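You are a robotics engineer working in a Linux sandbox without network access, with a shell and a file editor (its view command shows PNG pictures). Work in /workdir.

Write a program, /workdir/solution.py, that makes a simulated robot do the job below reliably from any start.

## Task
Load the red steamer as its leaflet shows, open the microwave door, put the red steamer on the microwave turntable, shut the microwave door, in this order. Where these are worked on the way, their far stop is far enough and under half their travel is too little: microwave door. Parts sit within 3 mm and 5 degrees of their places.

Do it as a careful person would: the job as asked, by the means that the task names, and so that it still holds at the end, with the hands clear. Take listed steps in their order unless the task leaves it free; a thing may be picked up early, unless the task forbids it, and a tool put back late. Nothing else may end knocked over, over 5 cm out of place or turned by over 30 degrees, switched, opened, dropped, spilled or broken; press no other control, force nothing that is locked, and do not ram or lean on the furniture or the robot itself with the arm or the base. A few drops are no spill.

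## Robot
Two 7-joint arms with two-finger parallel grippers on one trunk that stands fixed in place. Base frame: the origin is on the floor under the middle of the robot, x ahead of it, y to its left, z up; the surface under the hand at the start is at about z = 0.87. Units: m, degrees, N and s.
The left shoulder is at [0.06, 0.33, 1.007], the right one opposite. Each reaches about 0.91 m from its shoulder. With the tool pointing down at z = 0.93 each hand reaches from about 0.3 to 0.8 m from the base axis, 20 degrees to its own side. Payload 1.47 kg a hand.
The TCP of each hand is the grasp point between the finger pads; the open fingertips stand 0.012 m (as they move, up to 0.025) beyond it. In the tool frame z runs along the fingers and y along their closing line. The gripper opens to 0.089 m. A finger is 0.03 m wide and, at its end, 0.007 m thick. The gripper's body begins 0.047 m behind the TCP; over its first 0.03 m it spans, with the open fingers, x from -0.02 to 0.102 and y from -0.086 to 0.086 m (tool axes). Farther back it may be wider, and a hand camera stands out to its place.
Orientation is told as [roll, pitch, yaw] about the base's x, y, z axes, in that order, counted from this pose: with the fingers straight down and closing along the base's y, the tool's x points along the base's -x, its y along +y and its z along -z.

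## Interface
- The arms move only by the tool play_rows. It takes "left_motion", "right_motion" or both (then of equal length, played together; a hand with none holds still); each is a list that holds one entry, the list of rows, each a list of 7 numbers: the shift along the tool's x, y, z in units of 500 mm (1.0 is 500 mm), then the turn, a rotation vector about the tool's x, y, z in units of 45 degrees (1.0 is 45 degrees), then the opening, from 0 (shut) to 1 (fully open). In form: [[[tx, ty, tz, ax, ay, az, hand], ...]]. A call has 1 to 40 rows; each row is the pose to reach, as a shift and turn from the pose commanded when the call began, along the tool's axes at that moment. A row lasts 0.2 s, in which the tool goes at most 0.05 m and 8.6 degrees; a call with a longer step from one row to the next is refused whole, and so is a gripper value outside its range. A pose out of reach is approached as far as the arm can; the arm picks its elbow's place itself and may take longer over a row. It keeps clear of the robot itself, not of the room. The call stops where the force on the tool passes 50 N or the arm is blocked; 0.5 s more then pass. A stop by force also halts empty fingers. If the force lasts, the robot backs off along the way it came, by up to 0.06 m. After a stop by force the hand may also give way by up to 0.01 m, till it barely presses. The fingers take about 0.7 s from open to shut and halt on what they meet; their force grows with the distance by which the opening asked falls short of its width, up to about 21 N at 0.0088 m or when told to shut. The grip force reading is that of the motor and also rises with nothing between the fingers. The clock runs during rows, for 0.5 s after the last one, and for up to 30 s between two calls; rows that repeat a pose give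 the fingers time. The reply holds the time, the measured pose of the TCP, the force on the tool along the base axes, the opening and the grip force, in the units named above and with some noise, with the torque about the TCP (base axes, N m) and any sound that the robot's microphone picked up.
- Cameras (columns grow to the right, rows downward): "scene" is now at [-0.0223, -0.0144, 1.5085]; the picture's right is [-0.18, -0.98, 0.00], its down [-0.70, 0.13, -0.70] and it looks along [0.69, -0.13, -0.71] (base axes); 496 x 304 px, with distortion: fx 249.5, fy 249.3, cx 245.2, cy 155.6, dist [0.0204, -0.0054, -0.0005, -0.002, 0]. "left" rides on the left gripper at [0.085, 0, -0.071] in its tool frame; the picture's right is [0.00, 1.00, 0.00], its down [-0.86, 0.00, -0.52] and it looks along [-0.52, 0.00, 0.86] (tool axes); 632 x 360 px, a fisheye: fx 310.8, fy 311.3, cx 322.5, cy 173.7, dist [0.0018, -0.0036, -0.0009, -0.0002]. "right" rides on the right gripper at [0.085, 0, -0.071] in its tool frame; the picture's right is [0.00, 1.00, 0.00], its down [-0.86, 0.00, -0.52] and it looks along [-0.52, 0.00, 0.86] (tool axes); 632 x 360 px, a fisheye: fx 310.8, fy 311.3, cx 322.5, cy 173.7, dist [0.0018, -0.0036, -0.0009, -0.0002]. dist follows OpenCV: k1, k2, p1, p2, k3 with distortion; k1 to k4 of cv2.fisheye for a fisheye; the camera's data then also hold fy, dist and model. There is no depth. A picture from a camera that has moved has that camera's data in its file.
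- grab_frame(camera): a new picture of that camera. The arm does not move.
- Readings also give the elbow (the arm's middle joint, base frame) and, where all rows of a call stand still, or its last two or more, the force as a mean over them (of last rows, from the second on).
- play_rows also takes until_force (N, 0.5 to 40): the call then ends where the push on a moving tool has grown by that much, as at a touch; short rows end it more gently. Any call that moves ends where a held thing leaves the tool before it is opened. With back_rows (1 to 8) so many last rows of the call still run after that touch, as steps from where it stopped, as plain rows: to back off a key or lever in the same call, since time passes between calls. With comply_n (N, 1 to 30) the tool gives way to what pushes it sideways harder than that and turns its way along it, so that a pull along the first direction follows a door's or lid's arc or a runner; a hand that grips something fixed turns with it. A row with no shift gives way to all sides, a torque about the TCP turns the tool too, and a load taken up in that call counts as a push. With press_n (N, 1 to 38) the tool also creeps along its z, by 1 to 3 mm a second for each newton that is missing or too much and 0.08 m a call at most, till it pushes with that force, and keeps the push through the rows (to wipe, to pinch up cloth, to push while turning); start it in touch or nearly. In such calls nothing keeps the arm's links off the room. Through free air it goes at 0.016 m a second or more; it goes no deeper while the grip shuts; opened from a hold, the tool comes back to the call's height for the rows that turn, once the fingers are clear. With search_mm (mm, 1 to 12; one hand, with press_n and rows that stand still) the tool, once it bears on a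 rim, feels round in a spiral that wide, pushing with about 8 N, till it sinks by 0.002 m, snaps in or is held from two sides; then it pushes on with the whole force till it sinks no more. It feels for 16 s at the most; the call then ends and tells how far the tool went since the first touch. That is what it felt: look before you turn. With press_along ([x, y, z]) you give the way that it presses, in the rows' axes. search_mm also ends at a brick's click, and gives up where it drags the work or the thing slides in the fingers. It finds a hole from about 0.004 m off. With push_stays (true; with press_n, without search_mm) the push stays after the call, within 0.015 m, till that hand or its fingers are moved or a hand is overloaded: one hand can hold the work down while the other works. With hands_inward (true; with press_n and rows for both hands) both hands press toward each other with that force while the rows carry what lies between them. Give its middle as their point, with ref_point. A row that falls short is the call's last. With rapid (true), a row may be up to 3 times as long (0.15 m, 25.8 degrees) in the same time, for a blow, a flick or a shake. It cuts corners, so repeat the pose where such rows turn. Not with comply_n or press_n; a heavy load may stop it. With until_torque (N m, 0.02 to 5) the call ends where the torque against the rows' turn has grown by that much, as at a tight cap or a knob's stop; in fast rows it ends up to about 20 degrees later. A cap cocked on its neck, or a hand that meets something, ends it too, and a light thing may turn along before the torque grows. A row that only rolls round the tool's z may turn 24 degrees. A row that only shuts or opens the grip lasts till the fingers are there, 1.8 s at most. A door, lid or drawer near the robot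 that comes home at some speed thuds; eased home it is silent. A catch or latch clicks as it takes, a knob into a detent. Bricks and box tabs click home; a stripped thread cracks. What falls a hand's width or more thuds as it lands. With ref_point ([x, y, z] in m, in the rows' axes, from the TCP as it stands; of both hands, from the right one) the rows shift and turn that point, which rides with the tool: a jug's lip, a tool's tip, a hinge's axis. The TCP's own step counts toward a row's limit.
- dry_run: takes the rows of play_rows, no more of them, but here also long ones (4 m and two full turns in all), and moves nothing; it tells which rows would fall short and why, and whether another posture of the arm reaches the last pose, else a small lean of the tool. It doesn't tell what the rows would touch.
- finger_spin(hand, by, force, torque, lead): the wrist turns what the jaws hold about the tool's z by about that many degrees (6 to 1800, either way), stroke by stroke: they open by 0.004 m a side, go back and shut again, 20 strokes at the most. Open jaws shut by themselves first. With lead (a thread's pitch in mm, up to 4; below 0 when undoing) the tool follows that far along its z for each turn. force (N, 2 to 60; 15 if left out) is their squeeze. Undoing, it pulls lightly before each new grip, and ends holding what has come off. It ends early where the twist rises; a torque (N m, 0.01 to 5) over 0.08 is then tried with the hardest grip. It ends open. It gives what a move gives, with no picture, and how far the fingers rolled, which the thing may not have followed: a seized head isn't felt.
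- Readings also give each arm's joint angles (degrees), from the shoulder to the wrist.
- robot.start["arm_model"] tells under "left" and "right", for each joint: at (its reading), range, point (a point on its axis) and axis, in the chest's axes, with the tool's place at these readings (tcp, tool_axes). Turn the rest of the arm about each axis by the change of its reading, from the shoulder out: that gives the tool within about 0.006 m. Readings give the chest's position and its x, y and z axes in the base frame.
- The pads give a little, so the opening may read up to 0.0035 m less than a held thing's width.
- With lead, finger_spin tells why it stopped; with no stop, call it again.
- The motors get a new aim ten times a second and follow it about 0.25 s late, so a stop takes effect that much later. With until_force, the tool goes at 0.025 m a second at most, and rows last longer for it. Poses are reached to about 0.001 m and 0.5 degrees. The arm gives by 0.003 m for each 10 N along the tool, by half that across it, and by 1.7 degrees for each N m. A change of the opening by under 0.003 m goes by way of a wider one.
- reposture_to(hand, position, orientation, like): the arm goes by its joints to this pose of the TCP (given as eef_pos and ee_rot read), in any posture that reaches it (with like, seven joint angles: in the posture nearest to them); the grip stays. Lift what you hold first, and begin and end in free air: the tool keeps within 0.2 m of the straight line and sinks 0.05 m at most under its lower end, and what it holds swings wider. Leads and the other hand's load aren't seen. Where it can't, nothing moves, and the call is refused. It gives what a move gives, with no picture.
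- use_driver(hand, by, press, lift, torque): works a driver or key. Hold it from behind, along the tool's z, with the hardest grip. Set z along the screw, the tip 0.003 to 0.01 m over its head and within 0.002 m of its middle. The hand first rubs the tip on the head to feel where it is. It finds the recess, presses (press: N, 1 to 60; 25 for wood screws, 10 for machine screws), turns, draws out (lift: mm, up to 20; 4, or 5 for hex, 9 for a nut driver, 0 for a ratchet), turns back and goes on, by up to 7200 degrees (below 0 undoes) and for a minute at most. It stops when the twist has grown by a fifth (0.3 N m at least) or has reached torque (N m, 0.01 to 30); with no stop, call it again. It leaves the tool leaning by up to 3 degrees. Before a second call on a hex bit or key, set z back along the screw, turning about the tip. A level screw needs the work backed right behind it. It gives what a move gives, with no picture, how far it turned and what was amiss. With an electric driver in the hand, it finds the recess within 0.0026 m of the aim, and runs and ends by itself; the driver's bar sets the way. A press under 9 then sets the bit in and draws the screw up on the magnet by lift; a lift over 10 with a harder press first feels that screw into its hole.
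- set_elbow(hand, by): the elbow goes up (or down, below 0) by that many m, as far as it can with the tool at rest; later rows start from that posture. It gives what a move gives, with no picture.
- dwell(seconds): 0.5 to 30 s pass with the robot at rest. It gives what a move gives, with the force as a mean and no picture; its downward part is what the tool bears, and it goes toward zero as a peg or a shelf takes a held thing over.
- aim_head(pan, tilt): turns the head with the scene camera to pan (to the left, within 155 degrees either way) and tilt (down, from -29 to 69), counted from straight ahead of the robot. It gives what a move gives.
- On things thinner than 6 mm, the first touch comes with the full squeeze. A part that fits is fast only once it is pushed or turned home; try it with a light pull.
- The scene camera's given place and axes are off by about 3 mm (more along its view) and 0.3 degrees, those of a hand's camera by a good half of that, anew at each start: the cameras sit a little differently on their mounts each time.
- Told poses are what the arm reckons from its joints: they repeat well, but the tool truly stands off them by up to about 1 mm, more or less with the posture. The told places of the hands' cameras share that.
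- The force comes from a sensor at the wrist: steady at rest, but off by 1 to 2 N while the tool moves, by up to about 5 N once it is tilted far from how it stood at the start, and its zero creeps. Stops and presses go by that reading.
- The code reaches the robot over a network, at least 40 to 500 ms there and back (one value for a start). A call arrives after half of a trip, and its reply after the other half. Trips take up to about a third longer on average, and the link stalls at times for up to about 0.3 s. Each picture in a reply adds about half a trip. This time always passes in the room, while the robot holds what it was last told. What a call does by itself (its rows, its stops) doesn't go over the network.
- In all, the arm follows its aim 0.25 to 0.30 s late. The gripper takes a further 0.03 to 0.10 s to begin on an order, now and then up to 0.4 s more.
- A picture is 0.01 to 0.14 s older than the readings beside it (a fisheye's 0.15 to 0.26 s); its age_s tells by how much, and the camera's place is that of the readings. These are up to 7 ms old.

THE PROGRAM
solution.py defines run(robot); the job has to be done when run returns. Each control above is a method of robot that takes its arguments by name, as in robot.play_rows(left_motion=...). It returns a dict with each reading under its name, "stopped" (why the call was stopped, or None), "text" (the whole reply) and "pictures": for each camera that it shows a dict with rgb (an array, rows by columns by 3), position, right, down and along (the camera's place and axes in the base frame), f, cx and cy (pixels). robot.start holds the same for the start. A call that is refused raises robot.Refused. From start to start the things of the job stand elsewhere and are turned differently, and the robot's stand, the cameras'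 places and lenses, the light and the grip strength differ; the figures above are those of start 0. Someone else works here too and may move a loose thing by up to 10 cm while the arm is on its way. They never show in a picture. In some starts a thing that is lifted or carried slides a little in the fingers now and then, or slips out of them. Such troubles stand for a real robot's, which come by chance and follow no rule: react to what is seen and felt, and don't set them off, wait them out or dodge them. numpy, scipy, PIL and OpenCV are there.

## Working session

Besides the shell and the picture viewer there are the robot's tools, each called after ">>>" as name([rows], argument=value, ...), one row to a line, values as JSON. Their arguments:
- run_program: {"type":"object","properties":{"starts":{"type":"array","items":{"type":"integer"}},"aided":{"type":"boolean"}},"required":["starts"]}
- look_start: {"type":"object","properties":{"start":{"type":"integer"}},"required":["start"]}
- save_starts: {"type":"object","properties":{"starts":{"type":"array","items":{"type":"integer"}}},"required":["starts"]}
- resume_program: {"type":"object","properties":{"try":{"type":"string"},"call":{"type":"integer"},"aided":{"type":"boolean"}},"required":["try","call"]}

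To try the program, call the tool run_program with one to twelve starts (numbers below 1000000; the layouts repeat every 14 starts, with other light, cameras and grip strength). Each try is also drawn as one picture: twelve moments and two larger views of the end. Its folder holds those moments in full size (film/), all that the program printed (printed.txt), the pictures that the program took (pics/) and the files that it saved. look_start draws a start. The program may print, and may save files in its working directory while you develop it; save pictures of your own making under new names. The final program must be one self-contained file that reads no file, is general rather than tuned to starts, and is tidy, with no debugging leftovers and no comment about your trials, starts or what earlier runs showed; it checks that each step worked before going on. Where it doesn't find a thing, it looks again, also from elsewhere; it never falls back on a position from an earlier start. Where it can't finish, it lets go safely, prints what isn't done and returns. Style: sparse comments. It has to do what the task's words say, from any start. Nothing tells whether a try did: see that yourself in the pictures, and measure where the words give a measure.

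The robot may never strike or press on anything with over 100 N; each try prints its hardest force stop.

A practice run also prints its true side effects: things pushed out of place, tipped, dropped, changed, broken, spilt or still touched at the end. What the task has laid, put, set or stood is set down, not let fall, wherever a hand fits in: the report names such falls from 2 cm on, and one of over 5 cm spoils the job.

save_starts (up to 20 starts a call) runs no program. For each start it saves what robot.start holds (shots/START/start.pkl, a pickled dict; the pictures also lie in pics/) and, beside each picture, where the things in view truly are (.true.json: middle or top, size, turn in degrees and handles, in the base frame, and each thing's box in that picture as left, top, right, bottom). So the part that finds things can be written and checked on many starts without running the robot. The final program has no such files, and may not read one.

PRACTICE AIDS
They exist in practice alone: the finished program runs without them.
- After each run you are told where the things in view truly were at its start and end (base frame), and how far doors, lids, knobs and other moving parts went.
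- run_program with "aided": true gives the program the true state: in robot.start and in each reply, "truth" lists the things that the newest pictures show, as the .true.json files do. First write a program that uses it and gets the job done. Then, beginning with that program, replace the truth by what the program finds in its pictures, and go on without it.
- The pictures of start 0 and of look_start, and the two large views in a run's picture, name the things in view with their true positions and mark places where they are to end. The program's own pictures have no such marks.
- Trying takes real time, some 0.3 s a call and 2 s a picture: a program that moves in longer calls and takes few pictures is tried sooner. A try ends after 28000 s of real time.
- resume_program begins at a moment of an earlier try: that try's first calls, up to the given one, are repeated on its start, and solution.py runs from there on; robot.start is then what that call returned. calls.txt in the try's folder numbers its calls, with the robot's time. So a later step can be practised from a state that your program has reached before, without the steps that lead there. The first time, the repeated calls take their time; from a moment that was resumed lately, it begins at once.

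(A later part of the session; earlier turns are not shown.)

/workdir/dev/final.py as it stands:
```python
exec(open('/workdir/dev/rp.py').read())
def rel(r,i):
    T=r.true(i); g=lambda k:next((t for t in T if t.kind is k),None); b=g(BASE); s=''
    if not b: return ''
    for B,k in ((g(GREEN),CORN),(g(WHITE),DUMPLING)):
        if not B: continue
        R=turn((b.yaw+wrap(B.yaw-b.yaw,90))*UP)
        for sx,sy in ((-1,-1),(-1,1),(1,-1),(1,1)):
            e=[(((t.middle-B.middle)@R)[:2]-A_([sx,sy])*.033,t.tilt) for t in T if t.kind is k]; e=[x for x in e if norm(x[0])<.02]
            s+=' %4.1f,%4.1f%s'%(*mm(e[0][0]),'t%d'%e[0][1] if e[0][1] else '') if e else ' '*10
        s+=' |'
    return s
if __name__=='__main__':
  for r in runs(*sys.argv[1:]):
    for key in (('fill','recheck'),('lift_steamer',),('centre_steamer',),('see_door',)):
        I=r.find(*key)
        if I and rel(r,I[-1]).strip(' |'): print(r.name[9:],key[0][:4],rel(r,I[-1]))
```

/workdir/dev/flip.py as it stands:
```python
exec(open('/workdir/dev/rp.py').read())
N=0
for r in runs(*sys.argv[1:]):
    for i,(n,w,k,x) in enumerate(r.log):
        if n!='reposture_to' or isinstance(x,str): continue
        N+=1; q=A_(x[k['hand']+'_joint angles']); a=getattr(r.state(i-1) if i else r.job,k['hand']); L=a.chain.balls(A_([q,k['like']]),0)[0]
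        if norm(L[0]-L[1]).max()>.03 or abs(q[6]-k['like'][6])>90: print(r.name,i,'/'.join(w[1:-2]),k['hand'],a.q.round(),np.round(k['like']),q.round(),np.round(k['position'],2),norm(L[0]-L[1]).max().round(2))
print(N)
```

>>> run_program(starts=[126,127,128,129,131,132,133,134,135,136,138,139], aided=true)

```text
start 126: the program ran to its end; ended at 1108 s after 568 calls; force stops 0; side effects: none; picture: runs/034_start126/film.png
truly, at the start (base frame, m): red steamer middle [0.321, -0.358, 0.885], turned 101.0 degrees; green steamer basket middle [0.296, -0.562, 0.899], turned -87.0 degrees; corn piece middle [0.527, -0.173, 0.886], turned 15.0 degrees; corn piece middle [0.74, -0.422, 0.886], turned 59.0 degrees; corn piece middle [0.615, -0.356, 0.89], turned -90.0 degrees; corn piece middle [0.593, -0.422, 0.89], turned 123.0 degrees; white steamer basket middle [0.313, -0.725, 0.899], turned -180.0 degrees; dumpling middle [0.623, -0.231, 0.889], turned 147.0 degrees; dumpling middle [0.514, -0.25, 0.889], turned -25.0 degrees; dumpling middle [0.555, -0.356, 0.889], turned -90.0 degrees; dumpling middle [0.527, -0.414, 0.889], turned -109.0 degrees; red steamer lid middle [0.314, -0.902, 0.888], turned -87.0 degrees; white vent plug middle [0.501, -0.311, 0.887], turned 140.0 degrees; microwave door middle [0.638, 0.154, 1.039], turned to 0.0 degrees (shut 0.0, open 100.0); mug middle [0.53, -0.54, 0.917], turned -125.0 degrees; power level key middle [0.615, -0.08, 1.096], slid to -0.0 (shut 0.0, open 0.001)
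truly, at the end (base frame, m): red steamer middle [0.768, 0.154, 0.963], turned -77.0 degrees; green steamer basket middle [0.791, 0.158, 0.997], turned 103.0 degrees; corn piece middle [0.752, 0.183, 0.998], turned 178.0 degrees; corn piece middle [0.815, 0.197, 0.998], turned 132.0 degrees; corn piece middle [0.766, 0.119, 0.998], turned -33.0 degrees; corn piece middle [0.829, 0.132, 0.999], turned -105.0 degrees; white steamer basket middle [0.79, 0.157, 1.041], turned 13.0 degrees; dumpling middle [0.765, 0.118, 1.041], turned 17.0 degrees; dumpling middle [0.75, 0.182, 1.041], turned 57.0 degrees; dumpling middle [0.829, 0.132, 1.041], turned -7.0 degrees; white vent plug middle [0.79, 0.158, 1.089], turned -117.0 degrees; microwave door middle [0.638, 0.154, 1.039], turned to 0.0 degrees (shut 0.0, open 100.0); long steamer tray middle [0.305, -0.732, 0.876], turned -87.0 degrees; mug middle [0.53, -0.54, 0.917], turned -125.0 degrees; mug middle [0.545, -0.68, 0.917], turned 160.0 degrees
truly, parts that move: microwave door turns from 0 (shut) to 100 (open) degrees: 0 at the start, 0 to 99.4 on the way, 0 at the end; power level key slides from 0 (shut) to 1 (open) mm: -0 at the start, -0 to -0 on the way, -0 at the end; hot drink key slides from 0 (shut) to 1 (open) mm: -0 at the start, -0 to -0 on the way, -0 at the end; reheat key slides from 0 (shut) to 1 (open) mm: -0 at the start, -0 to -0 on the way, -0 at the end; one key slides from 0 (shut) to 1 (open) mm: -0 at the start, -0 to -0 on the way, -0 at the end; four key slides from 0 (shut) to 1 (open) mm: -0 at the start, -0 to -0 on the way, -0 at the end; eight key slides from 0 (shut) to 1 (open) mm: -0 at the start, -0 to -0 on the way, -0 at the end; seven key slides from 0 (shut) to 1 (open)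 mm: -0 at the start, -0 to -0 on the way, -0 at the end
Done.

start 127: the program ran to its end; ended at 1097 s after 569 calls; force stops 0; side effects: none; picture: runs/034_start127/film.png
truly, at the start (base frame, m): red steamer middle [0.343, -0.339, 0.885], turned -88.0 degrees; green steamer basket middle [0.347, -0.526, 0.899], turned -92.0 degrees; corn piece middle [0.489, -0.245, 0.89], turned 23.0 degrees; corn piece middle [0.625, -0.258, 0.89], turned -32.0 degrees; corn piece middle [0.624, -0.381, 0.89], turned -40.0 degrees; corn piece middle [0.668, -0.476, 0.886], turned -90.0 degrees; white steamer basket middle [0.342, -0.696, 0.899], turned -92.0 degrees; dumpling middle [0.555, -0.234, 0.889], turned -90.0 degrees; dumpling middle [0.555, -0.295, 0.889], turned -90.0 degrees; dumpling middle [0.734, -0.308, 0.885], turned -170.0 degrees; dumpling middle [0.555, -0.417, 0.889], turned -90.0 degrees; red steamer lid middle [0.337, -0.866, 0.888], turned -92.0 degrees; white vent plug middle [0.485, -0.314, 0.887], turned 17.0 degrees; microwave door middle [0.638, 0.154, 1.039], turned to 0.0 degrees (shut 0.0, open 100.0); microwave turntable top [0.792, 0.157, 0.948], turned -90.0 degrees; power level key middle [0.615, -0.08, 1.096], slid to -0.0 (shut 0.0, open 0.001)
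truly, at the end (base frame, m): red steamer middle [0.771, 0.154, 0.963], turned -77.0 degrees; green steamer basket middle [0.791, 0.159, 0.997], turned 13.0 degrees; corn piece middle [0.77, 0.121, 0.998], turned 66.0 degrees; corn piece middle [0.816, 0.198, 0.998], turned 24.0 degrees; corn piece middle [0.832, 0.134, 0.998], turned 111.0 degrees; corn piece middle [0.754, 0.185, 0.999], turned 117.0 degrees; white steamer basket middle [0.792, 0.159, 1.041], turned 103.0 degrees; dumpling middle [0.833, 0.135, 1.041], turned 43.0 degrees; dumpling middle [0.756, 0.184, 1.041], turned 57.0 degrees; dumpling middle [0.771, 0.122, 1.041], turned -130.0 degrees; dumpling middle [0.819, 0.198, 1.041], turned -94.0 degrees; white vent plug middle [0.793, 0.159, 1.089], turned 119.0 degrees; microwave door middle [0.638, 0.154, 1.039], turned to 0.0 degrees (shut 0.0, open 100.0); microwave turntable top [0.792, 0.157, 0.948], turned -90.0 degrees; long steamer tray middle [0.342, -0.696, 0.876], turned -92.0 degrees; mug middle [0.53, -0.54, 0.917], turned -125.0 degrees
truly, parts that move: microwave door turns from 0 (shut) to 100 (open) degrees: 0 at the start, 0 to 99.4 on the way, 0 at the end; power level key slides from 0 (shut) to 1 (open) mm: -0 at the start, -0 to -0 on the way, -0 at the end; reheat key slides from 0 (shut) to 1 (open) mm: -0 at the start, -0 to -0 on the way, -0 at the end; hot drink key slides from 0 (shut) to 1 (open) mm: -0 at the start, -0 to -0 on the way, -0 at the end; one key slides from 0 (shut) to 1 (open) mm: -0 at the start, -0 to -0 on the way, -0 at the end; eight key slides from 0 (shut) to 1 (open) mm: -0 at the start, -0 to -0 on the way, -0 at the end; steam veg key slides from 0 (shut) to 1 (open) mm: -0 at the start,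 -0 to -0 on the way, -0 at the end; oats key slides from 0 (shut) to 1 (open) mm: -0 at the start, -0 to -0 on the way, -0 at the end
Done.

start 128: the program ran to its end; ended at 1174 s after 544 calls; force stops 0; side effects: none; picture: runs/034_start128/film.png
truly, at the start (base frame, m): red steamer middle [0.347, -0.366, 0.885], turned -93.0 degrees; green steamer basket middle [0.368, -0.577, 0.899], turned 89.0 degrees; corn piece middle [0.737, -0.47, 0.886], turned -96.0 degrees; corn piece middle [0.748, -0.238, 0.886], turned -134.0 degrees; corn piece middle [0.615, -0.356, 0.89], turned -90.0 degrees; corn piece middle [0.615, -0.417, 0.89], turned -90.0 degrees; white steamer basket middle [0.347, -0.731, 0.899], turned -91.0 degrees; dumpling middle [0.527, -0.239, 0.889], turned 55.0 degrees; dumpling middle [0.739, -0.321, 0.885], turned -131.0 degrees; dumpling middle [0.555, -0.356, 0.889], turned -90.0 degrees; dumpling middle [0.555, -0.417, 0.889], turned -90.0 degrees; red steamer lid middle [0.345, -0.901, 0.888], turned -91.0 degrees; white vent plug middle [0.489, -0.177, 0.883], turned 132.0 degrees; microwave door middle [0.638, 0.154, 1.039], turned to 0.0 degrees (shut 0.0, open 100.0); long steamer tray middle [0.347, -0.731, 0.875], turned -91.0 degrees; one key middle [0.615, -0.066, 1.076], slid to -0.0 (shut 0.0, open 0.001)
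truly, at the end (base frame, m): red steamer middle [0.77, 0.154, 0.963], turned -77.0 degrees; green steamer basket middle [0.791, 0.16, 0.997], turned -167.0 degrees; corn piece middle [0.815, 0.2, 0.999], turned -23.0 degrees; corn piece middle [0.832, 0.136, 0.998], turned 28.0 degrees; corn piece middle [0.766, 0.12, 0.998], turned -32.0 degrees; white steamer basket middle [0.792, 0.16, 1.041], turned 104.0 degrees; dumpling middle [0.817, 0.2, 1.041], turned 94.0 degrees; dumpling middle [0.754, 0.184, 1.041], turned 59.0 degrees; dumpling middle [0.832, 0.136, 1.041], turned 14.0 degrees; white vent plug middle [0.792, 0.161, 1.089], turned -155.0 degrees; microwave door middle [0.638, 0.154, 1.039], turned to 0.0 degrees (shut 0.0, open 100.0); long steamer tray middle [0.347, -0.731, 0.876], turned -91.0 degrees; mug middle [0.53, -0.54, 0.917], turned -125.0 degrees; mug middle [0.545, -0.68, 0.917], turned 160.0 degrees
truly, parts that move: microwave door turns from 0 (shut) to 100 (open) degrees: 0 at the start, 0 to 99.1 on the way, 0 at the end; one key slides from 0 (shut) to 1 (open) mm: -0 at the start, -0 to -0 on the way, -0 at the end; hot drink key slides from 0 (shut) to 1 (open) mm: -0 at the start, -0 to -0 on the way, -0 at the end; reheat key slides from 0 (shut) to 1 (open) mm: -0 at the start, -0 to -0 on the way, -0 at the end; four key slides from 0 (shut) to 1 (open) mm: -0 at the start, -0 to -0 on the way, -0 at the end; seven key slides from 0 (shut) to 1 (open) mm: -0 at the start, -0 to -0 on the way, -0 at the end; power level key slides from 0 (shut) to 1 (open) mm: -0 at the start, -0 to -0 on the way, -0 at the end; eight key slides from 0 (shut) to 1 (open) mm: -0 at the start, -0 to -0 on the way, -0 at the end
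Done.

start 129: the program ran to its end; ended at 986 s after 534 calls; force stops 0; side effects: none; picture: runs/034_start129/film.png
truly, at the start (base frame, m): red steamer middle [0.298, -0.242, 0.885], turned -90.0 degrees; green steamer basket middle [0.314, -0.483, 0.899], turned -90.0 degrees; corn piece middle [0.611, -0.127, 0.89], turned -94.0 degrees; corn piece middle [0.607, -0.187, 0.89], turned -94.0 degrees; corn piece middle [0.543, -0.209, 0.89], turned -110.0 degrees; corn piece middle [0.702, -0.366, 0.886], turned -165.0 degrees; white steamer basket middle [0.315, -0.653, 0.899], turned -90.0 degrees; dumpling middle [0.551, -0.123, 0.889], turned -94.0 degrees; dumpling middle [0.726, -0.266, 0.885], turned -170.0 degrees; dumpling middle [0.701, -0.167, 0.885], turned 106.0 degrees; dumpling middle [0.601, -0.297, 0.889], turned -41.0 degrees; red steamer lid middle [0.316, -0.823, 0.888], turned -90.0 degrees; white vent plug middle [0.476, -0.112, 0.887], turned 168.0 degrees; microwave door middle [0.638, 0.254, 1.039], turned to 0.0 degrees (shut 0.0, open 100.0); microwave turntable top [0.792, 0.257, 0.948], turned -90.0 degrees; power level key middle [0.615, 0.02, 1.096], slid to -0.0 (shut 0.0, open 0.001)
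truly, at the end (base frame, m): red steamer middle [0.768, 0.254, 0.963], turned -78.0 degrees; green steamer basket middle [0.789, 0.259, 0.997], turned 13.0 degrees; white steamer basket middle [0.79, 0.258, 1.041], turned 103.0 degrees; red steamer lid middle [0.79, 0.257, 1.074], turned 103.0 degrees; white vent plug middle [0.79, 0.257, 1.089], turned -89.0 degrees; microwave door middle [0.638, 0.254, 1.039], turned to 0.0 degrees (shut 0.0, open 100.0); long steamer tray middle [0.315, -0.653, 0.876], turned -90.0 degrees; mug middle [0.545, -0.58, 0.917], turned 160.0 degrees; mug middle [0.53, -0.44, 0.917], turned -125.0 degrees; cereal bowl middle [0.565, -0.75, 0.904], turned -90.0 degrees
truly, parts that move: microwave door turns from 0 (shut) to 100 (open) degrees: 0 at the start, 0 to 99.3 on the way, 0 at the end; power level key slides from 0 (shut) to 1 (open) mm: -0 at the start, -0 to -0 on the way, -0 at the end; reheat key slides from 0 (shut) to 1 (open) mm: -0 at the start, -0 to -0 on the way, -0 at the end; hot drink key slides from 0 (shut) to 1 (open) mm: -0 at the start, -0 to -0 on the way, -0 at the end; one key slides from 0 (shut) to 1 (open) mm: -0 at the start, -0 to -0 on the way, -0 at the end; nine key slides from 0 (shut) to 1 (open) mm: -0 at the start, -0 to -0 on the way, -0 at the end; steam veg key slides from 0 (shut) to 1 (open) mm: -0 at the start, -0 to -0 on the way, -0 at the end; oats key slides from 0 (shut) to 1 (open) mm: -0 at the start, -0 to -0 on the way, -0 at the end
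Done.

start 131: the program ran to its end; ended at 953 s after 504 calls; force stops 0; side effects: none; picture: runs/034_start131/film.png
truly, at the start (base frame, m): red steamer middle [0.327, -0.304, 0.885], turned -93.0 degrees; green steamer basket middle [0.304, -0.481, 0.899], turned -91.0 degrees; corn piece middle [0.487, -0.293, 0.89], turned 25.0 degrees; corn piece middle [0.635, -0.141, 0.89], turned 150.0 degrees; corn piece middle [0.753, -0.215, 0.886], turned -157.0 degrees; corn piece middle [0.634, -0.321, 0.89], turned 17.0 degrees; white steamer basket middle [0.301, -0.651, 0.899], turned -91.0 degrees; dumpling middle [0.555, -0.134, 0.889], turned -90.0 degrees; dumpling middle [0.555, -0.195, 0.889], turned -90.0 degrees; dumpling middle [0.623, -0.228, 0.889], turned 165.0 degrees; dumpling middle [0.737, -0.301, 0.885], turned 14.0 degrees; red steamer lid middle [0.298, -0.821, 0.888], turned -91.0 degrees; white vent plug middle [0.474, -0.193, 0.887], turned 27.0 degrees; microwave door middle [0.638, 0.254, 1.039], turned to 0.0 degrees (shut 0.0, open 100.0); power level key middle [0.615, 0.02, 1.096], slid to -0.0 (shut 0.0, open 0.001); one key middle [0.615, 0.034, 1.076], slid to -0.0 (shut 0.0, open 0.001)
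truly, at the end (base frame, m): red steamer middle [0.769, 0.253, 0.963], turned -78.0 degrees; green steamer basket middle [0.79, 0.259, 0.997], turned 12.0 degrees; white steamer basket middle [0.79, 0.259, 1.041], turned 103.0 degrees; red steamer lid middle [0.79, 0.26, 1.074], turned 103.0 degrees; white vent plug middle [0.79, 0.26, 1.089], turned 145.0 degrees; microwave door middle [0.638, 0.254, 1.039], turned to 0.0 degrees (shut 0.0, open 100.0); long steamer tray middle [0.301, -0.651, 0.876], turned -91.0 degrees; mug middle [0.545, -0.58, 0.917], turned 160.0 degrees; mug middle [0.53, -0.44, 0.917], turned -125.0 degrees; cereal bowl middle [0.565, -0.75, 0.904], turned -90.0 degrees
truly, parts that move: microwave door turns from 0 (shut) to 100 (open) degrees: 0 at the start, 0 to 99.1 on the way, 0 at the end; power level key slides from 0 (shut) to 1 (open) mm: -0 at the start, -0 to -0 on the way, -0 at the end; one key slides from 0 (shut) to 1 (open) mm: -0 at the start, -0 to -0 on the way, -0 at the end; reheat key slides from 0 (shut) to 1 (open) mm: -0 at the start, -0 to -0 on the way, -0 at the end; hot drink key slides from 0 (shut) to 1 (open) mm: -0 at the start, -0 to -0 on the way, -0 at the end; four key slides from 0 (shut) to 1 (open) mm: -0 at the start, -0 to -0 on the way, -0 at the end; nine key slides from 0 (shut) to 1 (open) mm: -0 at the start, -0 to -0 on the way, -0 at the end; eight key slides from 0 (shut) to 1 (open) mm: -0 at the start, -0 to -0 on the way, -0 at the end
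Done.

start 132: the program ran to its end; ended at 998 s after 525 calls; force stops 0; side effects: none; picture: runs/034_start132/film.png
truly, at the start (base frame, m): red steamer middle [0.321, -0.249, 0.885], turned -91.0 degrees; green steamer basket middle [0.303, -0.44, 0.899], turned -86.0 degrees; corn piece middle [0.493, -0.123, 0.89], turned 126.0 degrees; corn piece middle [0.743, -0.26, 0.886], turned 169.0 degrees; corn piece middle [0.495, -0.322, 0.89], turned 12.0 degrees; corn piece middle [0.615, -0.317, 0.89], turned -90.0 degrees; white steamer basket middle [0.299, -0.598, 0.899], turned 93.0 degrees; dumpling middle [0.555, -0.133, 0.889], turned -90.0 degrees; dumpling middle [0.705, -0.187, 0.885], turned -10.0 degrees; dumpling middle [0.575, -0.222, 0.889], turned 18.0 degrees; dumpling middle [0.555, -0.316, 0.889], turned -90.0 degrees; red steamer lid middle [0.323, -0.78, 0.888], turned -86.0 degrees; white vent plug middle [0.63, -0.142, 0.887], turned -48.0 degrees; microwave door middle [0.638, 0.254, 1.039], turned to 0.0 degrees (shut 0.0, open 100.0); microwave turntable top [0.792, 0.257, 0.948], turned -90.0 degrees; reheat key middle [0.614, -0.017, 1.094], slid to -0.0 (shut 0.0, open 0.001)
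truly, at the end (base frame, m): red steamer middle [0.769, 0.253, 0.963], turned -77.0 degrees; green steamer basket middle [0.789, 0.259, 0.997], turned 12.0 degrees; white steamer basket middle [0.789, 0.259, 1.041], turned -78.0 degrees; red steamer lid middle [0.79, 0.258, 1.074], turned 102.0 degrees; white vent plug middle [0.79, 0.258, 1.089], turned 70.0 degrees; microwave door middle [0.638, 0.254, 1.039], turned to 0.0 degrees (shut 0.0, open 100.0); long steamer tray middle [0.313, -0.61, 0.876], turned -86.0 degrees; mug middle [0.545, -0.58, 0.917], turned 160.0 degrees; mug middle [0.53, -0.44, 0.917], turned -125.0 degrees; cereal bowl middle [0.565, -0.75, 0.904], turned -90.0 degrees
truly, parts that move: microwave door turns from 0 (shut) to 100 (open) degrees: 0 at the start, 0 to 99.5 on the way, 0 at the end; reheat key slides from 0 (shut) to 1 (open) mm: -0 at the start, -0 to -0 on the way, -0 at the end; hot drink key slides from 0 (shut) to 1 (open) mm: -0 at the start, -0 to -0 on the way, -0 at the end; one key slides from 0 (shut) to 1 (open) mm: -0 at the start, -0 to -0 on the way, -0 at the end; power level key slides from 0 (shut) to 1 (open) mm: -0 at the start, -0 to -0 on the way, -0 at the end; nine key slides from 0 (shut) to 1 (open) mm: -0 at the start, -0 to -0 on the way, -0 at the end; oats key slides from 0 (shut) to 1 (open) mm: -0 at the start, -0 to -0 on the way, -0 at the end; four key slides from 0 (shut) to 1 (open) mm: -0 at the start, -0 to -0 on the way, -0 at the end
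Done.

start 133: the program ran to its end; ended at 1202 s after 613 calls; force stops 0; side effects: none; picture: runs/034_start133/film.png
truly, at the start (base frame, m): red steamer middle [0.355, -0.241, 0.885], turned -91.0 degrees; green steamer basket middle [0.363, -0.424, 0.899], turned -89.0 degrees; corn piece middle [0.732, -0.201, 0.886], turned 77.0 degrees; corn piece middle [0.681, -0.125, 0.89], turned -165.0 degrees; corn piece middle [0.792, -0.087, 0.886], turned -46.0 degrees; corn piece middle [0.742, -0.33, 0.886], turned -175.0 degrees; white steamer basket middle [0.367, -0.594, 0.899], turned -89.0 degrees; dumpling middle [0.56, -0.103, 0.889], turned 66.0 degrees; dumpling middle [0.751, -0.269, 0.885], turned 106.0 degrees; dumpling middle [0.571, -0.192, 0.889], turned 50.0 degrees; dumpling middle [0.605, -0.267, 0.889], turned -90.0 degrees; red steamer lid middle [0.371, -0.764, 0.888], turned -89.0 degrees; white vent plug middle [0.5, -0.266, 0.883], turned 63.0 degrees; microwave door middle [0.688, 0.304, 1.039], turned to 0.0 degrees (shut 0.0, open 100.0); power level key middle [0.665, 0.07, 1.096], slid to -0.0 (shut 0.0, open 0.001); one key middle [0.665, 0.084, 1.076], slid to -0.0 (shut 0.0, open 0.001)
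truly, at the end (base frame, m): red steamer middle [0.818, 0.305, 0.963], turned -79.0 degrees; green steamer basket middle [0.84, 0.31, 0.997], turned 11.0 degrees; white steamer basket middle [0.84, 0.309, 1.041], turned 11.0 degrees; red steamer lid middle [0.839, 0.308, 1.074], turned 101.0 degrees; white vent plug middle [0.839, 0.308, 1.089], turned 179.0 degrees; microwave door middle [0.688, 0.304, 1.039], turned to 0.0 degrees (shut 0.0, open 100.0); long steamer tray middle [0.367, -0.594, 0.876], turned -89.0 degrees; mug middle [0.595, -0.53, 0.917], turned 160.0 degrees; cereal bowl middle [0.615, -0.7, 0.904], turned -90.0 degrees; mug middle [0.58, -0.39, 0.917], turned -125.0 degrees
truly, parts that move: microwave door turns from 0 (shut) to 100 (open) degrees: 0 at the start, 0 to 99.4 on the way, 0 at the end; power level key slides from 0 (shut) to 1 (open) mm: -0 at the start, -0 to -0 on the way, -0 at the end; one key slides from 0 (shut) to 1 (open) mm: -0 at the start, -0 to -0 on the way, -0 at the end; reheat key slides from 0 (shut) to 1 (open) mm: -0 at the start, -0 to -0 on the way, -0 at the end; hot drink key slides from 0 (shut) to 1 (open) mm: -0 at the start, -0 to -0 on the way, -0 at the end; four key slides from 0 (shut) to 1 (open) mm: -0 at the start, -0 to -0 on the way, -0 at the end; nine key slides from 0 (shut) to 1 (open) mm: -0 at the start, -0 to -0 on the way, -0 at the end; six key slides from 0 (shut) to 1 (open) mm: -0 at the start, -0 to -0 on the way, -0 at the end
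Done.

start 134: the program ran to its end; ended at 917 s after 510 calls; force stops 0; side effects: none; picture: runs/034_start134/film.png
truly, at the start (base frame, m): red steamer middle [0.334, -0.265, 0.885], turned -87.0 degrees; green steamer basket middle [0.292, -0.451, 0.899], turned -89.0 degrees; corn piece middle [0.492, -0.289, 0.89], turned 131.0 degrees; corn piece middle [0.73, -0.107, 0.886], turned 37.0 degrees; corn piece middle [0.636, -0.323, 0.89], turned -150.0 degrees; corn piece middle [0.75, -0.31, 0.886], turned 67.0 degrees; white steamer basket middle [0.295, -0.621, 0.899], turned -89.0 degrees; dumpling middle [0.555, -0.134, 0.889], turned -90.0 degrees; dumpling middle [0.555, -0.195, 0.889], turned -90.0 degrees; dumpling middle [0.718, -0.188, 0.885], turned -55.0 degrees; dumpling middle [0.555, -0.317, 0.889], turned -90.0 degrees; red steamer lid middle [0.298, -0.791, 0.888], turned -89.0 degrees; white vent plug middle [0.515, -0.083, 0.883], turned -113.0 degrees; microwave door middle [0.638, 0.254, 1.039], turned to 0.0 degrees (shut 0.0, open 100.0); microwave turntable top [0.792, 0.257, 0.948], turned -90.0 degrees; power level key middle [0.615, 0.02, 1.096], slid to -0.0 (shut 0.0, open 0.001)
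truly, at the end (base frame, m): red steamer middle [0.768, 0.254, 0.963], turned -78.0 degrees; green steamer basket middle [0.789, 0.259, 0.997], turned 12.0 degrees; white steamer basket middle [0.789, 0.259, 1.041], turned 102.0 degrees; red steamer lid middle [0.789, 0.259, 1.074], turned 102.0 degrees; white vent plug middle [0.789, 0.259, 1.089], turned -39.0 degrees; microwave door middle [0.638, 0.254, 1.039], turned to 0.0 degrees (shut 0.0, open 100.0); long steamer tray middle [0.295, -0.621, 0.876], turned -89.0 degrees; mug middle [0.545, -0.58, 0.917], turned 160.0 degrees; mug middle [0.53, -0.44, 0.917], turned -125.0 degrees; cereal bowl middle [0.565, -0.75, 0.904], turned -90.0 degrees
truly, parts that move: microwave door turns from 0 (shut) to 100 (open) degrees: 0 at the start, 0 to 99.3 on the way, 0 at the end; power level key slides from 0 (shut) to 1 (open) mm: -0 at the start, -0 to -0 on the way, -0 at the end; reheat key slides from 0 (shut) to 1 (open) mm: -0 at the start, -0 to -0 on the way, -0 at the end; hot drink key slides from 0 (shut) to 1 (open) mm: -0 at the start, -0 to -0 on the way, -0 at the end; one key slides from 0 (shut) to 1 (open) mm: -0 at the start, -0 to -0 on the way, -0 at the end; nine key slides from 0 (shut) to 1 (open) mm: -0 at the start, -0 to -0 on the way, -0 at the end; oats key slides from 0 (shut) to 1 (open) mm: -0 at the start, -0 to -0 on the way, -0 at the end; steam veg key slides from 0 (shut) to 1 (open) mm: -0 at the start, -0 to -0 on the way, -0 at the end
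Done.

start 135: the program ran to its end; ended at 904 s after 515 calls; force stops 0; side effects: none; picture: runs/034_start135/film.png
truly, at the start (base frame, m): red steamer middle [0.343, -0.473, 0.885], turned -93.0 degrees; green steamer basket middle [0.318, -0.698, 0.899], turned -90.0 degrees; corn piece middle [0.717, -0.415, 0.886], turned 164.0 degrees; corn piece middle [0.615, -0.447, 0.89], turned 141.0 degrees; corn piece middle [0.745, -0.545, 0.886], turned 56.0 degrees; corn piece middle [0.615, -0.517, 0.89], turned -90.0 degrees; white steamer basket middle [0.317, -0.868, 0.899], turned -90.0 degrees; dumpling middle [0.751, -0.318, 0.885], turned 41.0 degrees; dumpling middle [0.555, -0.395, 0.889], turned -90.0 degrees; dumpling middle [0.555, -0.456, 0.889], turned -90.0 degrees; dumpling middle [0.555, -0.517, 0.889], turned -90.0 degrees; red steamer lid middle [0.316, -1.038, 0.888], turned -90.0 degrees; white vent plug middle [0.546, -0.332, 0.887], turned -169.0 degrees; microwave door middle [0.638, 0.054, 1.039], turned to 0.0 degrees (shut 0.0, open 100.0); one key middle [0.615, -0.166, 1.076], slid to -0.0 (shut 0.0, open 0.001); power level key middle [0.615, -0.18, 1.096], slid to -0.0 (shut 0.0, open 0.001)
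truly, at the end (base frame, m): red steamer middle [0.769, 0.054, 0.963], turned -78.0 degrees; green steamer basket middle [0.791, 0.059, 0.997], turned 102.0 degrees; corn piece middle [0.752, 0.085, 0.998], turned -49.0 degrees; corn piece middle [0.83, 0.035, 0.998], turned 124.0 degrees; corn piece middle [0.816, 0.098, 0.999], turned 128.0 degrees; corn piece middle [0.766, 0.02, 0.998], turned -33.0 degrees; white steamer basket middle [0.792, 0.059, 1.041], turned 102.0 degrees; dumpling middle [0.753, 0.084, 1.041], turned 57.0 degrees; dumpling middle [0.817, 0.097, 1.041], turned -2.0 degrees; dumpling middle [0.767, 0.019, 1.041], turned -73.0 degrees; white vent plug middle [0.792, 0.058, 1.089], turned -81.0 degrees; microwave door middle [0.638, 0.054, 1.039], turned to 0.0 degrees (shut 0.0, open 100.0); mug middle [0.53, -0.64, 0.917], turned -125.0 degrees; mug middle [0.545, -0.78, 0.917], turned 160.0 degrees; long steamer tray middle [0.317, -0.868, 0.876], turned -90.0 degrees; lunch tray middle [0.56, -0.425, 0.876], turned -90.0 degrees
truly, parts that move: microwave door turns from 0 (shut) to 100 (open) degrees: 0 at the start, 0 to 99.3 on the way, 0 at the end; one key slides from 0 (shut) to 1 (open) mm: -0 at the start, -0 to -0 on the way, -0 at the end; power level key slides from 0 (shut) to 1 (open) mm: -0 at the start, -0 to -0 on the way, -0 at the end; hot drink key slides from 0 (shut) to 1 (open) mm: -0 at the start, -0 to -0 on the way, -0 at the end; reheat key slides from 0 (shut) to 1 (open) mm: -0 at the start, -0 to -0 on the way, -0 at the end; soup key slides from 0 (shut) to 1 (open) mm: -0 at the start, -0 to -0 on the way, -0 at the end; ready meal key slides from 0 (shut) to 1 (open) mm: -0 at the start, -0 to -0 on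 the way, -0 at the end; oats key slides from 0 (shut) to 1 (open) mm: -0 at the start, -0 to -0 on the way, -0 at the end
Done.

start 136: the program ran to its end; ended at 1224 s after 670 calls; force stops 0; side effects: none; picture: runs/034_start136/film.png
truly, at the start (base frame, m): red steamer middle [0.355, -0.295, 0.885], turned -3.0 degrees; green steamer basket middle [0.391, -0.502, 0.899], turned -92.0 degrees; corn piece middle [0.559, -0.124, 0.886], turned 126.0 degrees; corn piece middle [0.767, -0.254, 0.886], turned -126.0 degrees; corn piece middle [0.544, -0.368, 0.89], turned 156.0 degrees; corn piece middle [0.665, -0.367, 0.89], turned -90.0 degrees; white steamer basket middle [0.386, -0.672, 0.899], turned -92.0 degrees; dumpling middle [0.605, -0.184, 0.889], turned -90.0 degrees; dumpling middle [0.605, -0.245, 0.889], turned -90.0 degrees; dumpling middle [0.605, -0.306, 0.889], turned -90.0 degrees; dumpling middle [0.605, -0.367, 0.889], turned -90.0 degrees; red steamer lid middle [0.381, -0.842, 0.888], turned -92.0 degrees; white vent plug middle [0.535, -0.206, 0.887], turned -29.0 degrees; microwave door middle [0.688, 0.204, 1.039], turned to 0.0 degrees (shut 0.0, open 100.0); power level key middle [0.665, -0.03, 1.096], slid to -0.0 (shut 0.0, open 0.001); one key middle [0.665, -0.016, 1.076], slid to -0.0 (shut 0.0, open 0.001)
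truly, at the end (base frame, m): red steamer middle [0.821, 0.203, 0.963], turned -77.0 degrees; green steamer basket middle [0.843, 0.208, 0.997], turned 13.0 degrees; corn piece middle [0.803, 0.234, 0.998], turned -67.0 degrees; corn piece middle [0.818, 0.169, 0.998], turned -26.0 degrees; corn piece middle [0.883, 0.184, 0.999], turned 58.0 degrees; white steamer basket middle [0.843, 0.209, 1.041], turned 103.0 degrees; dumpling middle [0.883, 0.184, 1.041], turned 42.0 degrees; dumpling middle [0.819, 0.169, 1.041], turned -55.0 degrees; dumpling middle [0.805, 0.234, 1.041], turned 43.0 degrees; dumpling middle [0.868, 0.248, 1.041], turned -34.0 degrees; white vent plug middle [0.842, 0.209, 1.089], turned 73.0 degrees; microwave door middle [0.688, 0.204, 1.039], turned to 0.0 degrees (shut 0.0, open 100.0); long steamer tray middle [0.386, -0.672, 0.876], turned -92.0 degrees; mug middle [0.595, -0.63, 0.917], turned 160.0 degrees; mug middle [0.58, -0.49, 0.917], turned -125.0 degrees
truly, parts that move: microwave door turns from 0 (shut) to 100 (open) degrees: 0 at the start, 0 to 99.1 on the way, 0 at the end; power level key slides from 0 (shut) to 1 (open) mm: -0 at the start, -0 to -0 on the way, -0 at the end; one key slides from 0 (shut) to 1 (open) mm: -0 at the start, -0 to -0 on the way, -0 at the end; reheat key slides from 0 (shut) to 1 (open) mm: -0 at the start, -0 to -0 on the way, -0 at the end; hot drink key slides from 0 (shut) to 1 (open) mm: -0 at the start, -0 to -0 on the way, -0 at the end; four key slides from 0 (shut) to 1 (open) mm: -0 at the start, -0 to -0 on the way, -0 at the end; eight key slides from 0 (shut) to 1 (open) mm: -0 at the start, -0 to -0 on the way, -0 at the end; nine key slides from 0 (shut) to 1 (open) mm: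 -0 at the start, -0 to -0 on the way, -0 at the end
Done.

start 138: the program ran to its end; ended at 987 s after 539 calls; force stops 0; side effects: none; picture: runs/034_start138/film.png
truly, at the start (base frame, m): red steamer middle [0.314, -0.352, 0.885], turned -99.0 degrees; green steamer basket middle [0.302, -0.559, 0.899], turned -88.0 degrees; corn piece middle [0.707, -0.322, 0.886], turned -38.0 degrees; corn piece middle [0.615, -0.295, 0.89], turned -90.0 degrees; corn piece middle [0.615, -0.356, 0.89], turned -90.0 degrees; corn piece middle [0.615, -0.417, 0.89], turned -90.0 degrees; white steamer basket middle [0.308, -0.729, 0.899], turned -88.0 degrees; dumpling middle [0.555, -0.234, 0.889], turned -90.0 degrees; dumpling middle [0.722, -0.428, 0.885], turned 91.0 degrees; dumpling middle [0.555, -0.356, 0.889], turned -90.0 degrees; dumpling middle [0.555, -0.417, 0.889], turned -90.0 degrees; red steamer lid middle [0.315, -0.899, 0.888], turned -88.0 degrees; white vent plug middle [0.43, -0.336, 0.883], turned 72.0 degrees; microwave door middle [0.638, 0.154, 1.039], turned to 0.0 degrees (shut 0.0, open 100.0); power level key middle [0.615, -0.08, 1.096], slid to -0.0 (shut 0.0, open 0.001); one key middle [0.615, -0.066, 1.076], slid to -0.0 (shut 0.0, open 0.001)
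truly, at the end (base frame, m): red steamer middle [0.77, 0.154, 0.963], turned -78.0 degrees; green steamer basket middle [0.792, 0.16, 0.997], turned 102.0 degrees; corn piece middle [0.753, 0.185, 0.998], turned 87.0 degrees; corn piece middle [0.817, 0.199, 0.999], turned -2.0 degrees; corn piece middle [0.832, 0.134, 0.998], turned 56.0 degrees; white steamer basket middle [0.792, 0.159, 1.041], turned 102.0 degrees; dumpling middle [0.766, 0.12, 1.041], turned -48.0 degrees; dumpling middle [0.753, 0.183, 1.041], turned -107.0 degrees; dumpling middle [0.816, 0.197, 1.041], turned -33.0 degrees; dumpling middle [0.831, 0.133, 1.041], turned 12.0 degrees; white vent plug middle [0.792, 0.159, 1.089], turned 73.0 degrees; microwave door middle [0.638, 0.154, 1.039], turned to 0.0 degrees (shut 0.0, open 100.0); long steamer tray middle [0.308, -0.729, 0.876], turned -88.0 degrees; mug middle [0.53, -0.54, 0.917], turned -125.0 degrees; mug middle [0.545, -0.68, 0.917], turned 160.0 degrees
truly, parts that move: microwave door turns from 0 (shut) to 100 (open) degrees: 0 at the start, 0 to 99.3 on the way, 0 at the end; power level key slides from 0 (shut) to 1 (open) mm: -0 at the start, -0 to -0 on the way, -0 at the end; one key slides from 0 (shut) to 1 (open) mm: -0 at the start, -0 to -0 on the way, -0 at the end; reheat key slides from 0 (shut) to 1 (open) mm: -0 at the start, -0 to -0 on the way, -0 at the end; hot drink key slides from 0 (shut) to 1 (open) mm: -0 at the start, -0 to -0 on the way, -0 at the end; four key slides from 0 (shut) to 1 (open) mm: -0 at the start, -0 to -0 on the way, -0 at the end; eight key slides from 0 (shut) to 1 (open) mm: -0 at the start, -0 to -0 on the way, -0 at the end; seven key slides from 0 (shut) to 1 (open) mm: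 -0 at the start, -0 to -0 on the way, -0 at the end
Done.

start 139: the program ran to its end; ended at 965 s after 522 calls; force stops 0; side effects: none; picture: runs/034_start139/film.png
truly, at the start (base frame, m): red steamer middle [0.315, -0.273, 0.885], turned -75.0 degrees; green steamer basket middle [0.323, -0.488, 0.899], turned -93.0 degrees; corn piece middle [0.714, -0.168, 0.886], turned -38.0 degrees; corn piece middle [0.595, -0.183, 0.89], turned -39.0 degrees; corn piece middle [0.615, -0.256, 0.89], turned -90.0 degrees; corn piece middle [0.615, -0.317, 0.89], turned -90.0 degrees; white steamer basket middle [0.313, -0.658, 0.899], turned -93.0 degrees; dumpling middle [0.509, -0.186, 0.889], turned 114.0 degrees; dumpling middle [0.738, -0.369, 0.885], turned 132.0 degrees; dumpling middle [0.765, -0.241, 0.885], turned 123.0 degrees; dumpling middle [0.555, -0.317, 0.889], turned -90.0 degrees; red steamer lid middle [0.302, -0.828, 0.888], turned -93.0 degrees; white vent plug middle [0.527, -0.256, 0.887], turned -101.0 degrees; microwave door middle [0.638, 0.254, 1.039], turned to 0.0 degrees (shut 0.0, open 100.0); microwave turntable top [0.792, 0.257, 0.948], turned -90.0 degrees; power level key middle [0.615, 0.02, 1.096], slid to -0.0 (shut 0.0, open 0.001)
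truly, at the end (base frame, m): red steamer middle [0.769, 0.253, 0.963], turned -78.0 degrees; green steamer basket middle [0.79, 0.258, 0.997], turned 12.0 degrees; white steamer basket middle [0.79, 0.257, 1.041], turned 102.0 degrees; red steamer lid middle [0.791, 0.257, 1.074], turned 102.0 degrees; white vent plug middle [0.791, 0.257, 1.089], turned 16.0 degrees; microwave door middle [0.638, 0.254, 1.039], turned to 0.0 degrees (shut 0.0, open 100.0); long steamer tray middle [0.313, -0.658, 0.876], turned -93.0 degrees; mug middle [0.545, -0.58, 0.917], turned 160.0 degrees; mug middle [0.53, -0.44, 0.917], turned -125.0 degrees; cereal bowl middle [0.565, -0.75, 0.904], turned -90.0 degrees
truly, parts that move: microwave door turns from 0 (shut) to 100 (open) degrees: 0 at the start, 0 to 99.1 on the way, 0 at the end; power level key slides from 0 (shut) to 1 (open) mm: -0 at the start, -0 to -0 on the way, -0 at the end; reheat key slides from 0 (shut) to 1 (open) mm: -0 at the start, -0 to -0 on the way, -0 at the end; hot drink key slides from 0 (shut) to 1 (open) mm: -0 at the start, -0 to -0 on the way, -0 at the end; one key slides from 0 (shut) to 1 (open) mm: -0 at the start, -0 to -0 on the way, -0 at the end; nine key slides from 0 (shut) to 1 (open) mm: -0 at the start, -0 to -0 on the way, -0 at the end; steam veg key slides from 0 (shut) to 1 (open) mm: -0 at the start, -0 to -0 on the way, -0 at the end; oats key slides from 0 (shut) to 1 (open) mm: -0 at the start, -0 to -0 on the way, -0 at the end
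Done.
```

```bash
cd /workdir && export OMP_NUM_THREADS=1; python3 dev/story.py 034; python3 dev/final.py 034; python3 dev/flip.py 034 | tail -30
```

```text
034_start126  |prepare@0 .Secmg |place_base@40 ePeePTLoe |add_layer@81 ePTLol |fill@114 rePTLTLTLTLTLTLTLTLorePTLorePTLorePTLor |add_layer@274 ePTLol |fill@307 rePTLorePTLorePTLorePTLor |add_layer@421 ePTLol |add_plug@450 rePTL[snap@471]or |open_door@478 .Ud.D.d |carry_in@514 r. |centre_steamer@535 . |shut_door@546 .D[click@562].d
034_start127  |prepare@0 .Secmg |place_base@39 ePTLoe |add_layer@67 eePTLol |fill@100 rePTLorePTLTLTLTLTLTLTLTLorePTLorePTLor |add_layer@253 ePTLol |fill@284 rePTLorePTLorePTLorePTLor |add_layer@401 ePTLol |add_plug@429 rePTL[snap@450]or |open_door@457 .Ud.D.d |carry_in@492 r. |stand_back@510 . |carry_in@514 r. |centre_steamer@536 . |shut_door@547 .D[click@563].d
034_start128  |prepare@0 .Secmg |place_base@39 eePTLoe |add_layer@71 ePTLol |fill@102 rePTLorePTLorePTLorePTLor |add_layer@216 ePTLol |fill@249 rePTLorePTLorePTLorePTLor |add_layer@365 ePTLolllPTLol |add_plug@424 rePTL[snap@446]or |open_door@453 .Ud.D.d |carry_in@491 r. |centre_steamer@511 . |shut_door@522 .D[click@538].d
034_start129  |prepare@0 .Secmg |place_base@41 eePTLoe |add_layer@71 ePTLol |fill@99 rePTLorePreePTLorePTLorSePTLor |add_layer@247 ePTLol |fill@273 rePTLorePTLorePTLorePTLor |add_layer@389 ePTLol |add_plug@417 rePTL[snap@439]or |open_door@446 .Ud.D.d |carry_in@481 r. |centre_steamer@501 . |shut_door@512 .D[click@528].d
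034_start131  |prepare@0 .Secmg |place_base@40 ePTLoe |add_layer@67 ePTLol |fill@94 rePTLorePTLorePTLorePTLor |add_layer@211 ePTLol |fill@241 rePTLorePTLorePTLorePTLor |add_layer@357 ePTLol |add_plug@386 rePTL[snap@409]or |open_door@416 .Ud.D.d |carry_in@451 r. |centre_steamer@471 . |shut_door@482 .D[click@498].d
034_start132  |prepare@0 .Secmg |place_base@40 eeePTLoe |add_layer@75 ePTLol |fill@105 rePTLorePTLorePTLorePTLor |add_layer@222 ePTLol |fill@256 rePTLorePTLorePTLorePTLor |add_layer@370 ePTLol |add_plug@398 rePTLor.[snap@433] |open_door@436 .Ud.D.d |carry_in@471 r. |centre_steamer@492 . |shut_door@503 .D[click@519].d
034_start133  |prepare@0 .Secmg |place_base@40 ePTLoe |add_layer@69 ePTLol |fill@99 rePTLorePTLorePTLTLTLTLTLTLTLTLorePTLor |add_layer@255 ePreePTLol |fill@300 rePTLorePTLorePTLorePTLor |add_layer@417 ePT[ the held thing left t@430]BrePTLolllPTLol |add_plug@493 rePTL[snap@518]or |open_door@525 .Ud.D.d |carry_in@560 r. |centre_steamer@580 . |shut_door@591 .D[click@607].d
034_start134  |prepare@0 .Secmg |place_base@40 eePTLoe |add_layer@71 ePTLol |fill@101 rePTLorePTLorePTLorePTLor |add_layer@220 ePTLol |fill@253 rePTLorePTLorePTLorePTLor |add_layer@366 ePTLol |add_plug@393 rePTL[snap@415]or |open_door@422 .Ud.D.d |carry_in@457 r. |centre_steamer@477 . |shut_door@488 .D[click@504].d
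034_start135  |prepare@0 .Secmg |place_base@40 eePTLoe |add_layer@72 ePTLol |fill@103 rePTLorePTLorePTLorePTLor |add_layer@214 ePTLol |fill@246 rePTLorePTLorePTLorePTLor |add_layer@362 ePTLol |add_plug@392 rePTL[snap@414]or |open_door@421 .Ud.D.d |carry_in@460 r. |centre_steamer@481 . |shut_door@492 .D[click@509].d
034_start136  |prepare@0 .Secmg |place_base@44 ePTLoe |add_layer@73 ePTLol |fill@104 rePTLTLTLTLTLTLTLTLorPTLorePTLorePTLorePTLor |add_layer@291 ePTLol |fill@322 rePTLorePTLorePTLorePTLorePTLorePTLorePTLor |add_layer@521 ePTLol |add_plug@548 rePTL[snap@571]or |open_door@578 .Ud.D.d |carry_in@616 r. |centre_steamer@637 . |shut_door@648 .D[click@664].d
034_start138  |prepare@0 .Secmg |place_base@40 ePTLoe |add_layer@70 ePTLoePTLol |fill@131 rePTLorePTLorePTLorePTLor |add_layer@244 ePTLol |fill@275 rePTLorePTLorePTLorePTLor |add_layer@389 ePTLol |add_plug@418 rePTL[snap@441]or |open_door@448 .Ud.D.d |carry_in@486 r. |centre_steamer@506 . |shut_door@517 .D[click@533].d
034_start139  |prepare@0 .Secmg |place_base@39 ePTLoe |add_layer@69 ePTLol |fill@103 rePTLorePTLorePTLorePreePTLor |add_layer@229 ePTLol |fill@260 rePTLorePTLorePTLorePTLor |add_layer@378 ePTLol |add_plug@406 rePTL[snap@428]or |open_door@435 .Ud.D.d |carry_in@469 r. |centre_steamer@489 . |shut_door@500 .D[click@516].d
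126 fill  -1.0, 0.0  0.0,-1.0 -2.0,-1.0 -1.0, 0.0 |  0.0, 0.0 -1.0, 0.0 -1.0,-1.0 -1.0, 0.0 |
126 lift   0.0, 0.0  1.0,-1.0 -1.0,-1.0  0.0, 0.0 |  0.0, 0.0 -2.0,-1.0 -1.0,-1.0           |
126 cent  -0.1, 0.6  0.6, 0.1 -1.8,-0.9 -0.8,-0.4 | -0.1, 0.6 -0.4, 0.4 -0.6,-0.1           |
126 see_  -0.1, 0.6  0.6, 0.1 -1.8,-0.9 -0.8,-0.4 | -0.1, 0.6 -0.4, 0.4 -0.6,-0.1           |
127 fill  -1.0, 0.0 -1.0, 0.0  0.0,-1.0 -1.0,-1.0 | -1.0, 1.0  0.0, 0.0 -1.0, 0.0 -1.0, 0.0 |
127 lift   3.0, 0.0  2.0, 0.0  1.0, 0.0 -1.0,-1.0 |  3.0, 1.0  3.0,-1.0  1.0,-1.0  1.0,-1.0 |
127 cent   3.8,-0.3  2.6,-0.3  1.1,-1.6 -0.1,-1.6 |  4.2, 1.7  3.5,-0.5  1.6, 0.4  2.1,-1.1 |
127 see_   4.0, 0.7  2.8, 0.7  1.3,-0.6  0.1,-0.6 |  4.2, 1.7  3.5,-0.5  1.6, 0.4  2.1,-1.1 |
128 fill  -0.6, 0.6  1.6, 0.6  0.4,-0.6  0.6, 0.4 | -0.6,-1.4  1.5,-1.4  0.4,-1.6  0.6,-0.6 |
128 lift  -0.6, 0.6            0.4,-0.6  0.6, 0.4 |            1.6,-0.4  0.4,-0.6  0.6,-0.6 |
128 cent  -0.4,-0.4            1.6, 0.4 -0.6, 0.6 |            1.9,-0.5  0.0, 0.0  0.9,-0.2 |
128 see_  -0.4,-0.4            1.6, 0.4 -0.6, 0.6 |            1.9,-0.5  0.0, 0.0  0.9,-0.2 |
129 fill   0.0, 0.0 -0.0, 1.0  0.0, 1.0 -0.0, 1.0 |  1.0,-1.0  2.0,-1.0  1.0, 0.0  1.0, 0.0 |
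131 fill   0.0, 0.0 -0.0,-1.0  0.0,-1.0  1.0, 0.0 |  0.0,-1.0 -0.0, 0.0  0.0, 0.0  1.0, 0.0 |
132 fill  -0.0, 0.0  0.0, 0.0 -0.0, 1.0  0.0, 1.0 | -0.0,-1.0  0.0,-1.0 -0.0, 0.0 -1.0, 0.0 |
133 fill  -0.0, 0.0  1.0,-1.0  1.0,-1.0 -1.0,-1.0 |  1.0,-2.0  0.0,-1.0 -0.0,-1.0 -1.0, 0.0 |
134 fill  -2.0, 0.0 -1.0, 0.0 -1.0, 2.0 -1.0, 1.0 | -1.0,-1.0 -0.0,-1.0  0.0, 1.0 -2.0,-1.0 |
135 fill   0.0, 1.0  0.0, 1.0 -1.0, 1.0 -1.0, 0.0 |  0.0, 0.0  0.0, 0.0  0.0,-1.0  0.0,-1.0 |
135 lift   0.0, 0.0  0.0, 0.0 -1.0, 0.0 -1.0,-1.0 |  0.0, 0.0  0.0, 0.0            0.0,-1.0 |
135 cent   0.4, 0.1  0.3, 0.5  0.2, 1.4 -0.4,-0.1 |  0.2,-0.9  0.1,-0.4           -0.6,-1.0 |
135 see_   0.4, 0.1  0.3, 0.5  0.2, 1.4 -0.4,-0.1 |  0.2,-0.9  0.1,-0.4           -0.6,-1.0 |
136 fill  -0.4,-0.6  0.4, 1.4  0.6, 0.6  0.4, 0.6 | -0.4,-1.6 -0.6,-0.6  0.6,-1.4 -1.5,-1.4 |
136 lift   0.6,-0.6  0.4, 0.4  1.6,-0.4           | -0.4,-0.6  0.4,-0.6  1.6,-0.4 -0.5,-1.4 |
136 cent  -0.1, 0.6 -0.1, 1.3  0.6, 0.6           |  0.6,-0.6  1.6,-0.1  0.4,-0.4  0.1,-0.6 |
136 see_  -0.1, 0.6 -0.1, 1.3  0.6, 0.6           |  0.6,-0.6  1.6,-0.1  0.4,-0.4  0.1,-0.6 |
138 fill  -0.6, 1.6 -0.4, 0.6 -0.6, 0.4 -0.4, 1.4 | -0.6,-0.4 -0.4,-0.4  0.4,-0.6 -1.4,-0.5 |
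138 lift             0.6,-0.4  0.4,-0.6  0.6, 0.4 | -0.6,-0.4 -0.4,-0.4 -0.6,-0.6 -1.4,-0.5 |
138 cent             0.1,-0.4  0.7,-0.7 -0.4,-0.1 | -0.5, 0.3 -0.2,-1.4 -0.3,-0.5 -1.6,-0.8 |
138 see_             0.1,-0.4  0.7,-0.7 -0.4,-0.1 | -0.5, 0.3 -0.2,-1.4 -0.3,-0.5 -1.6,-0.8 |
139 fill  -0.0, 0.0  0.0, 0.0 -0.0, 0.0  0.0,-1.0 |  0.0, 0.0 -0.0, 1.0  0.0, 1.0 -1.0, 0.0 |
034_start131 25 prepare/calibrate/look right [ 37. -50.   0. 150. -32.  80.  93.] [109. -81. -40. 154. -65. 123. 128.] [103. -76. -39. 154. -63. 116. 126.] [ 0.32 -0.28  0.98] 0.04
034_start132 25 prepare/calibrate/look right [ 50. -49.  -2. 149. -33.  80.  94.] [116. -78. -40. 154. -64. 118. 126.] [110. -73. -38. 155. -62. 112. 123.] [ 0.31 -0.23  0.98] 0.04
1354
```

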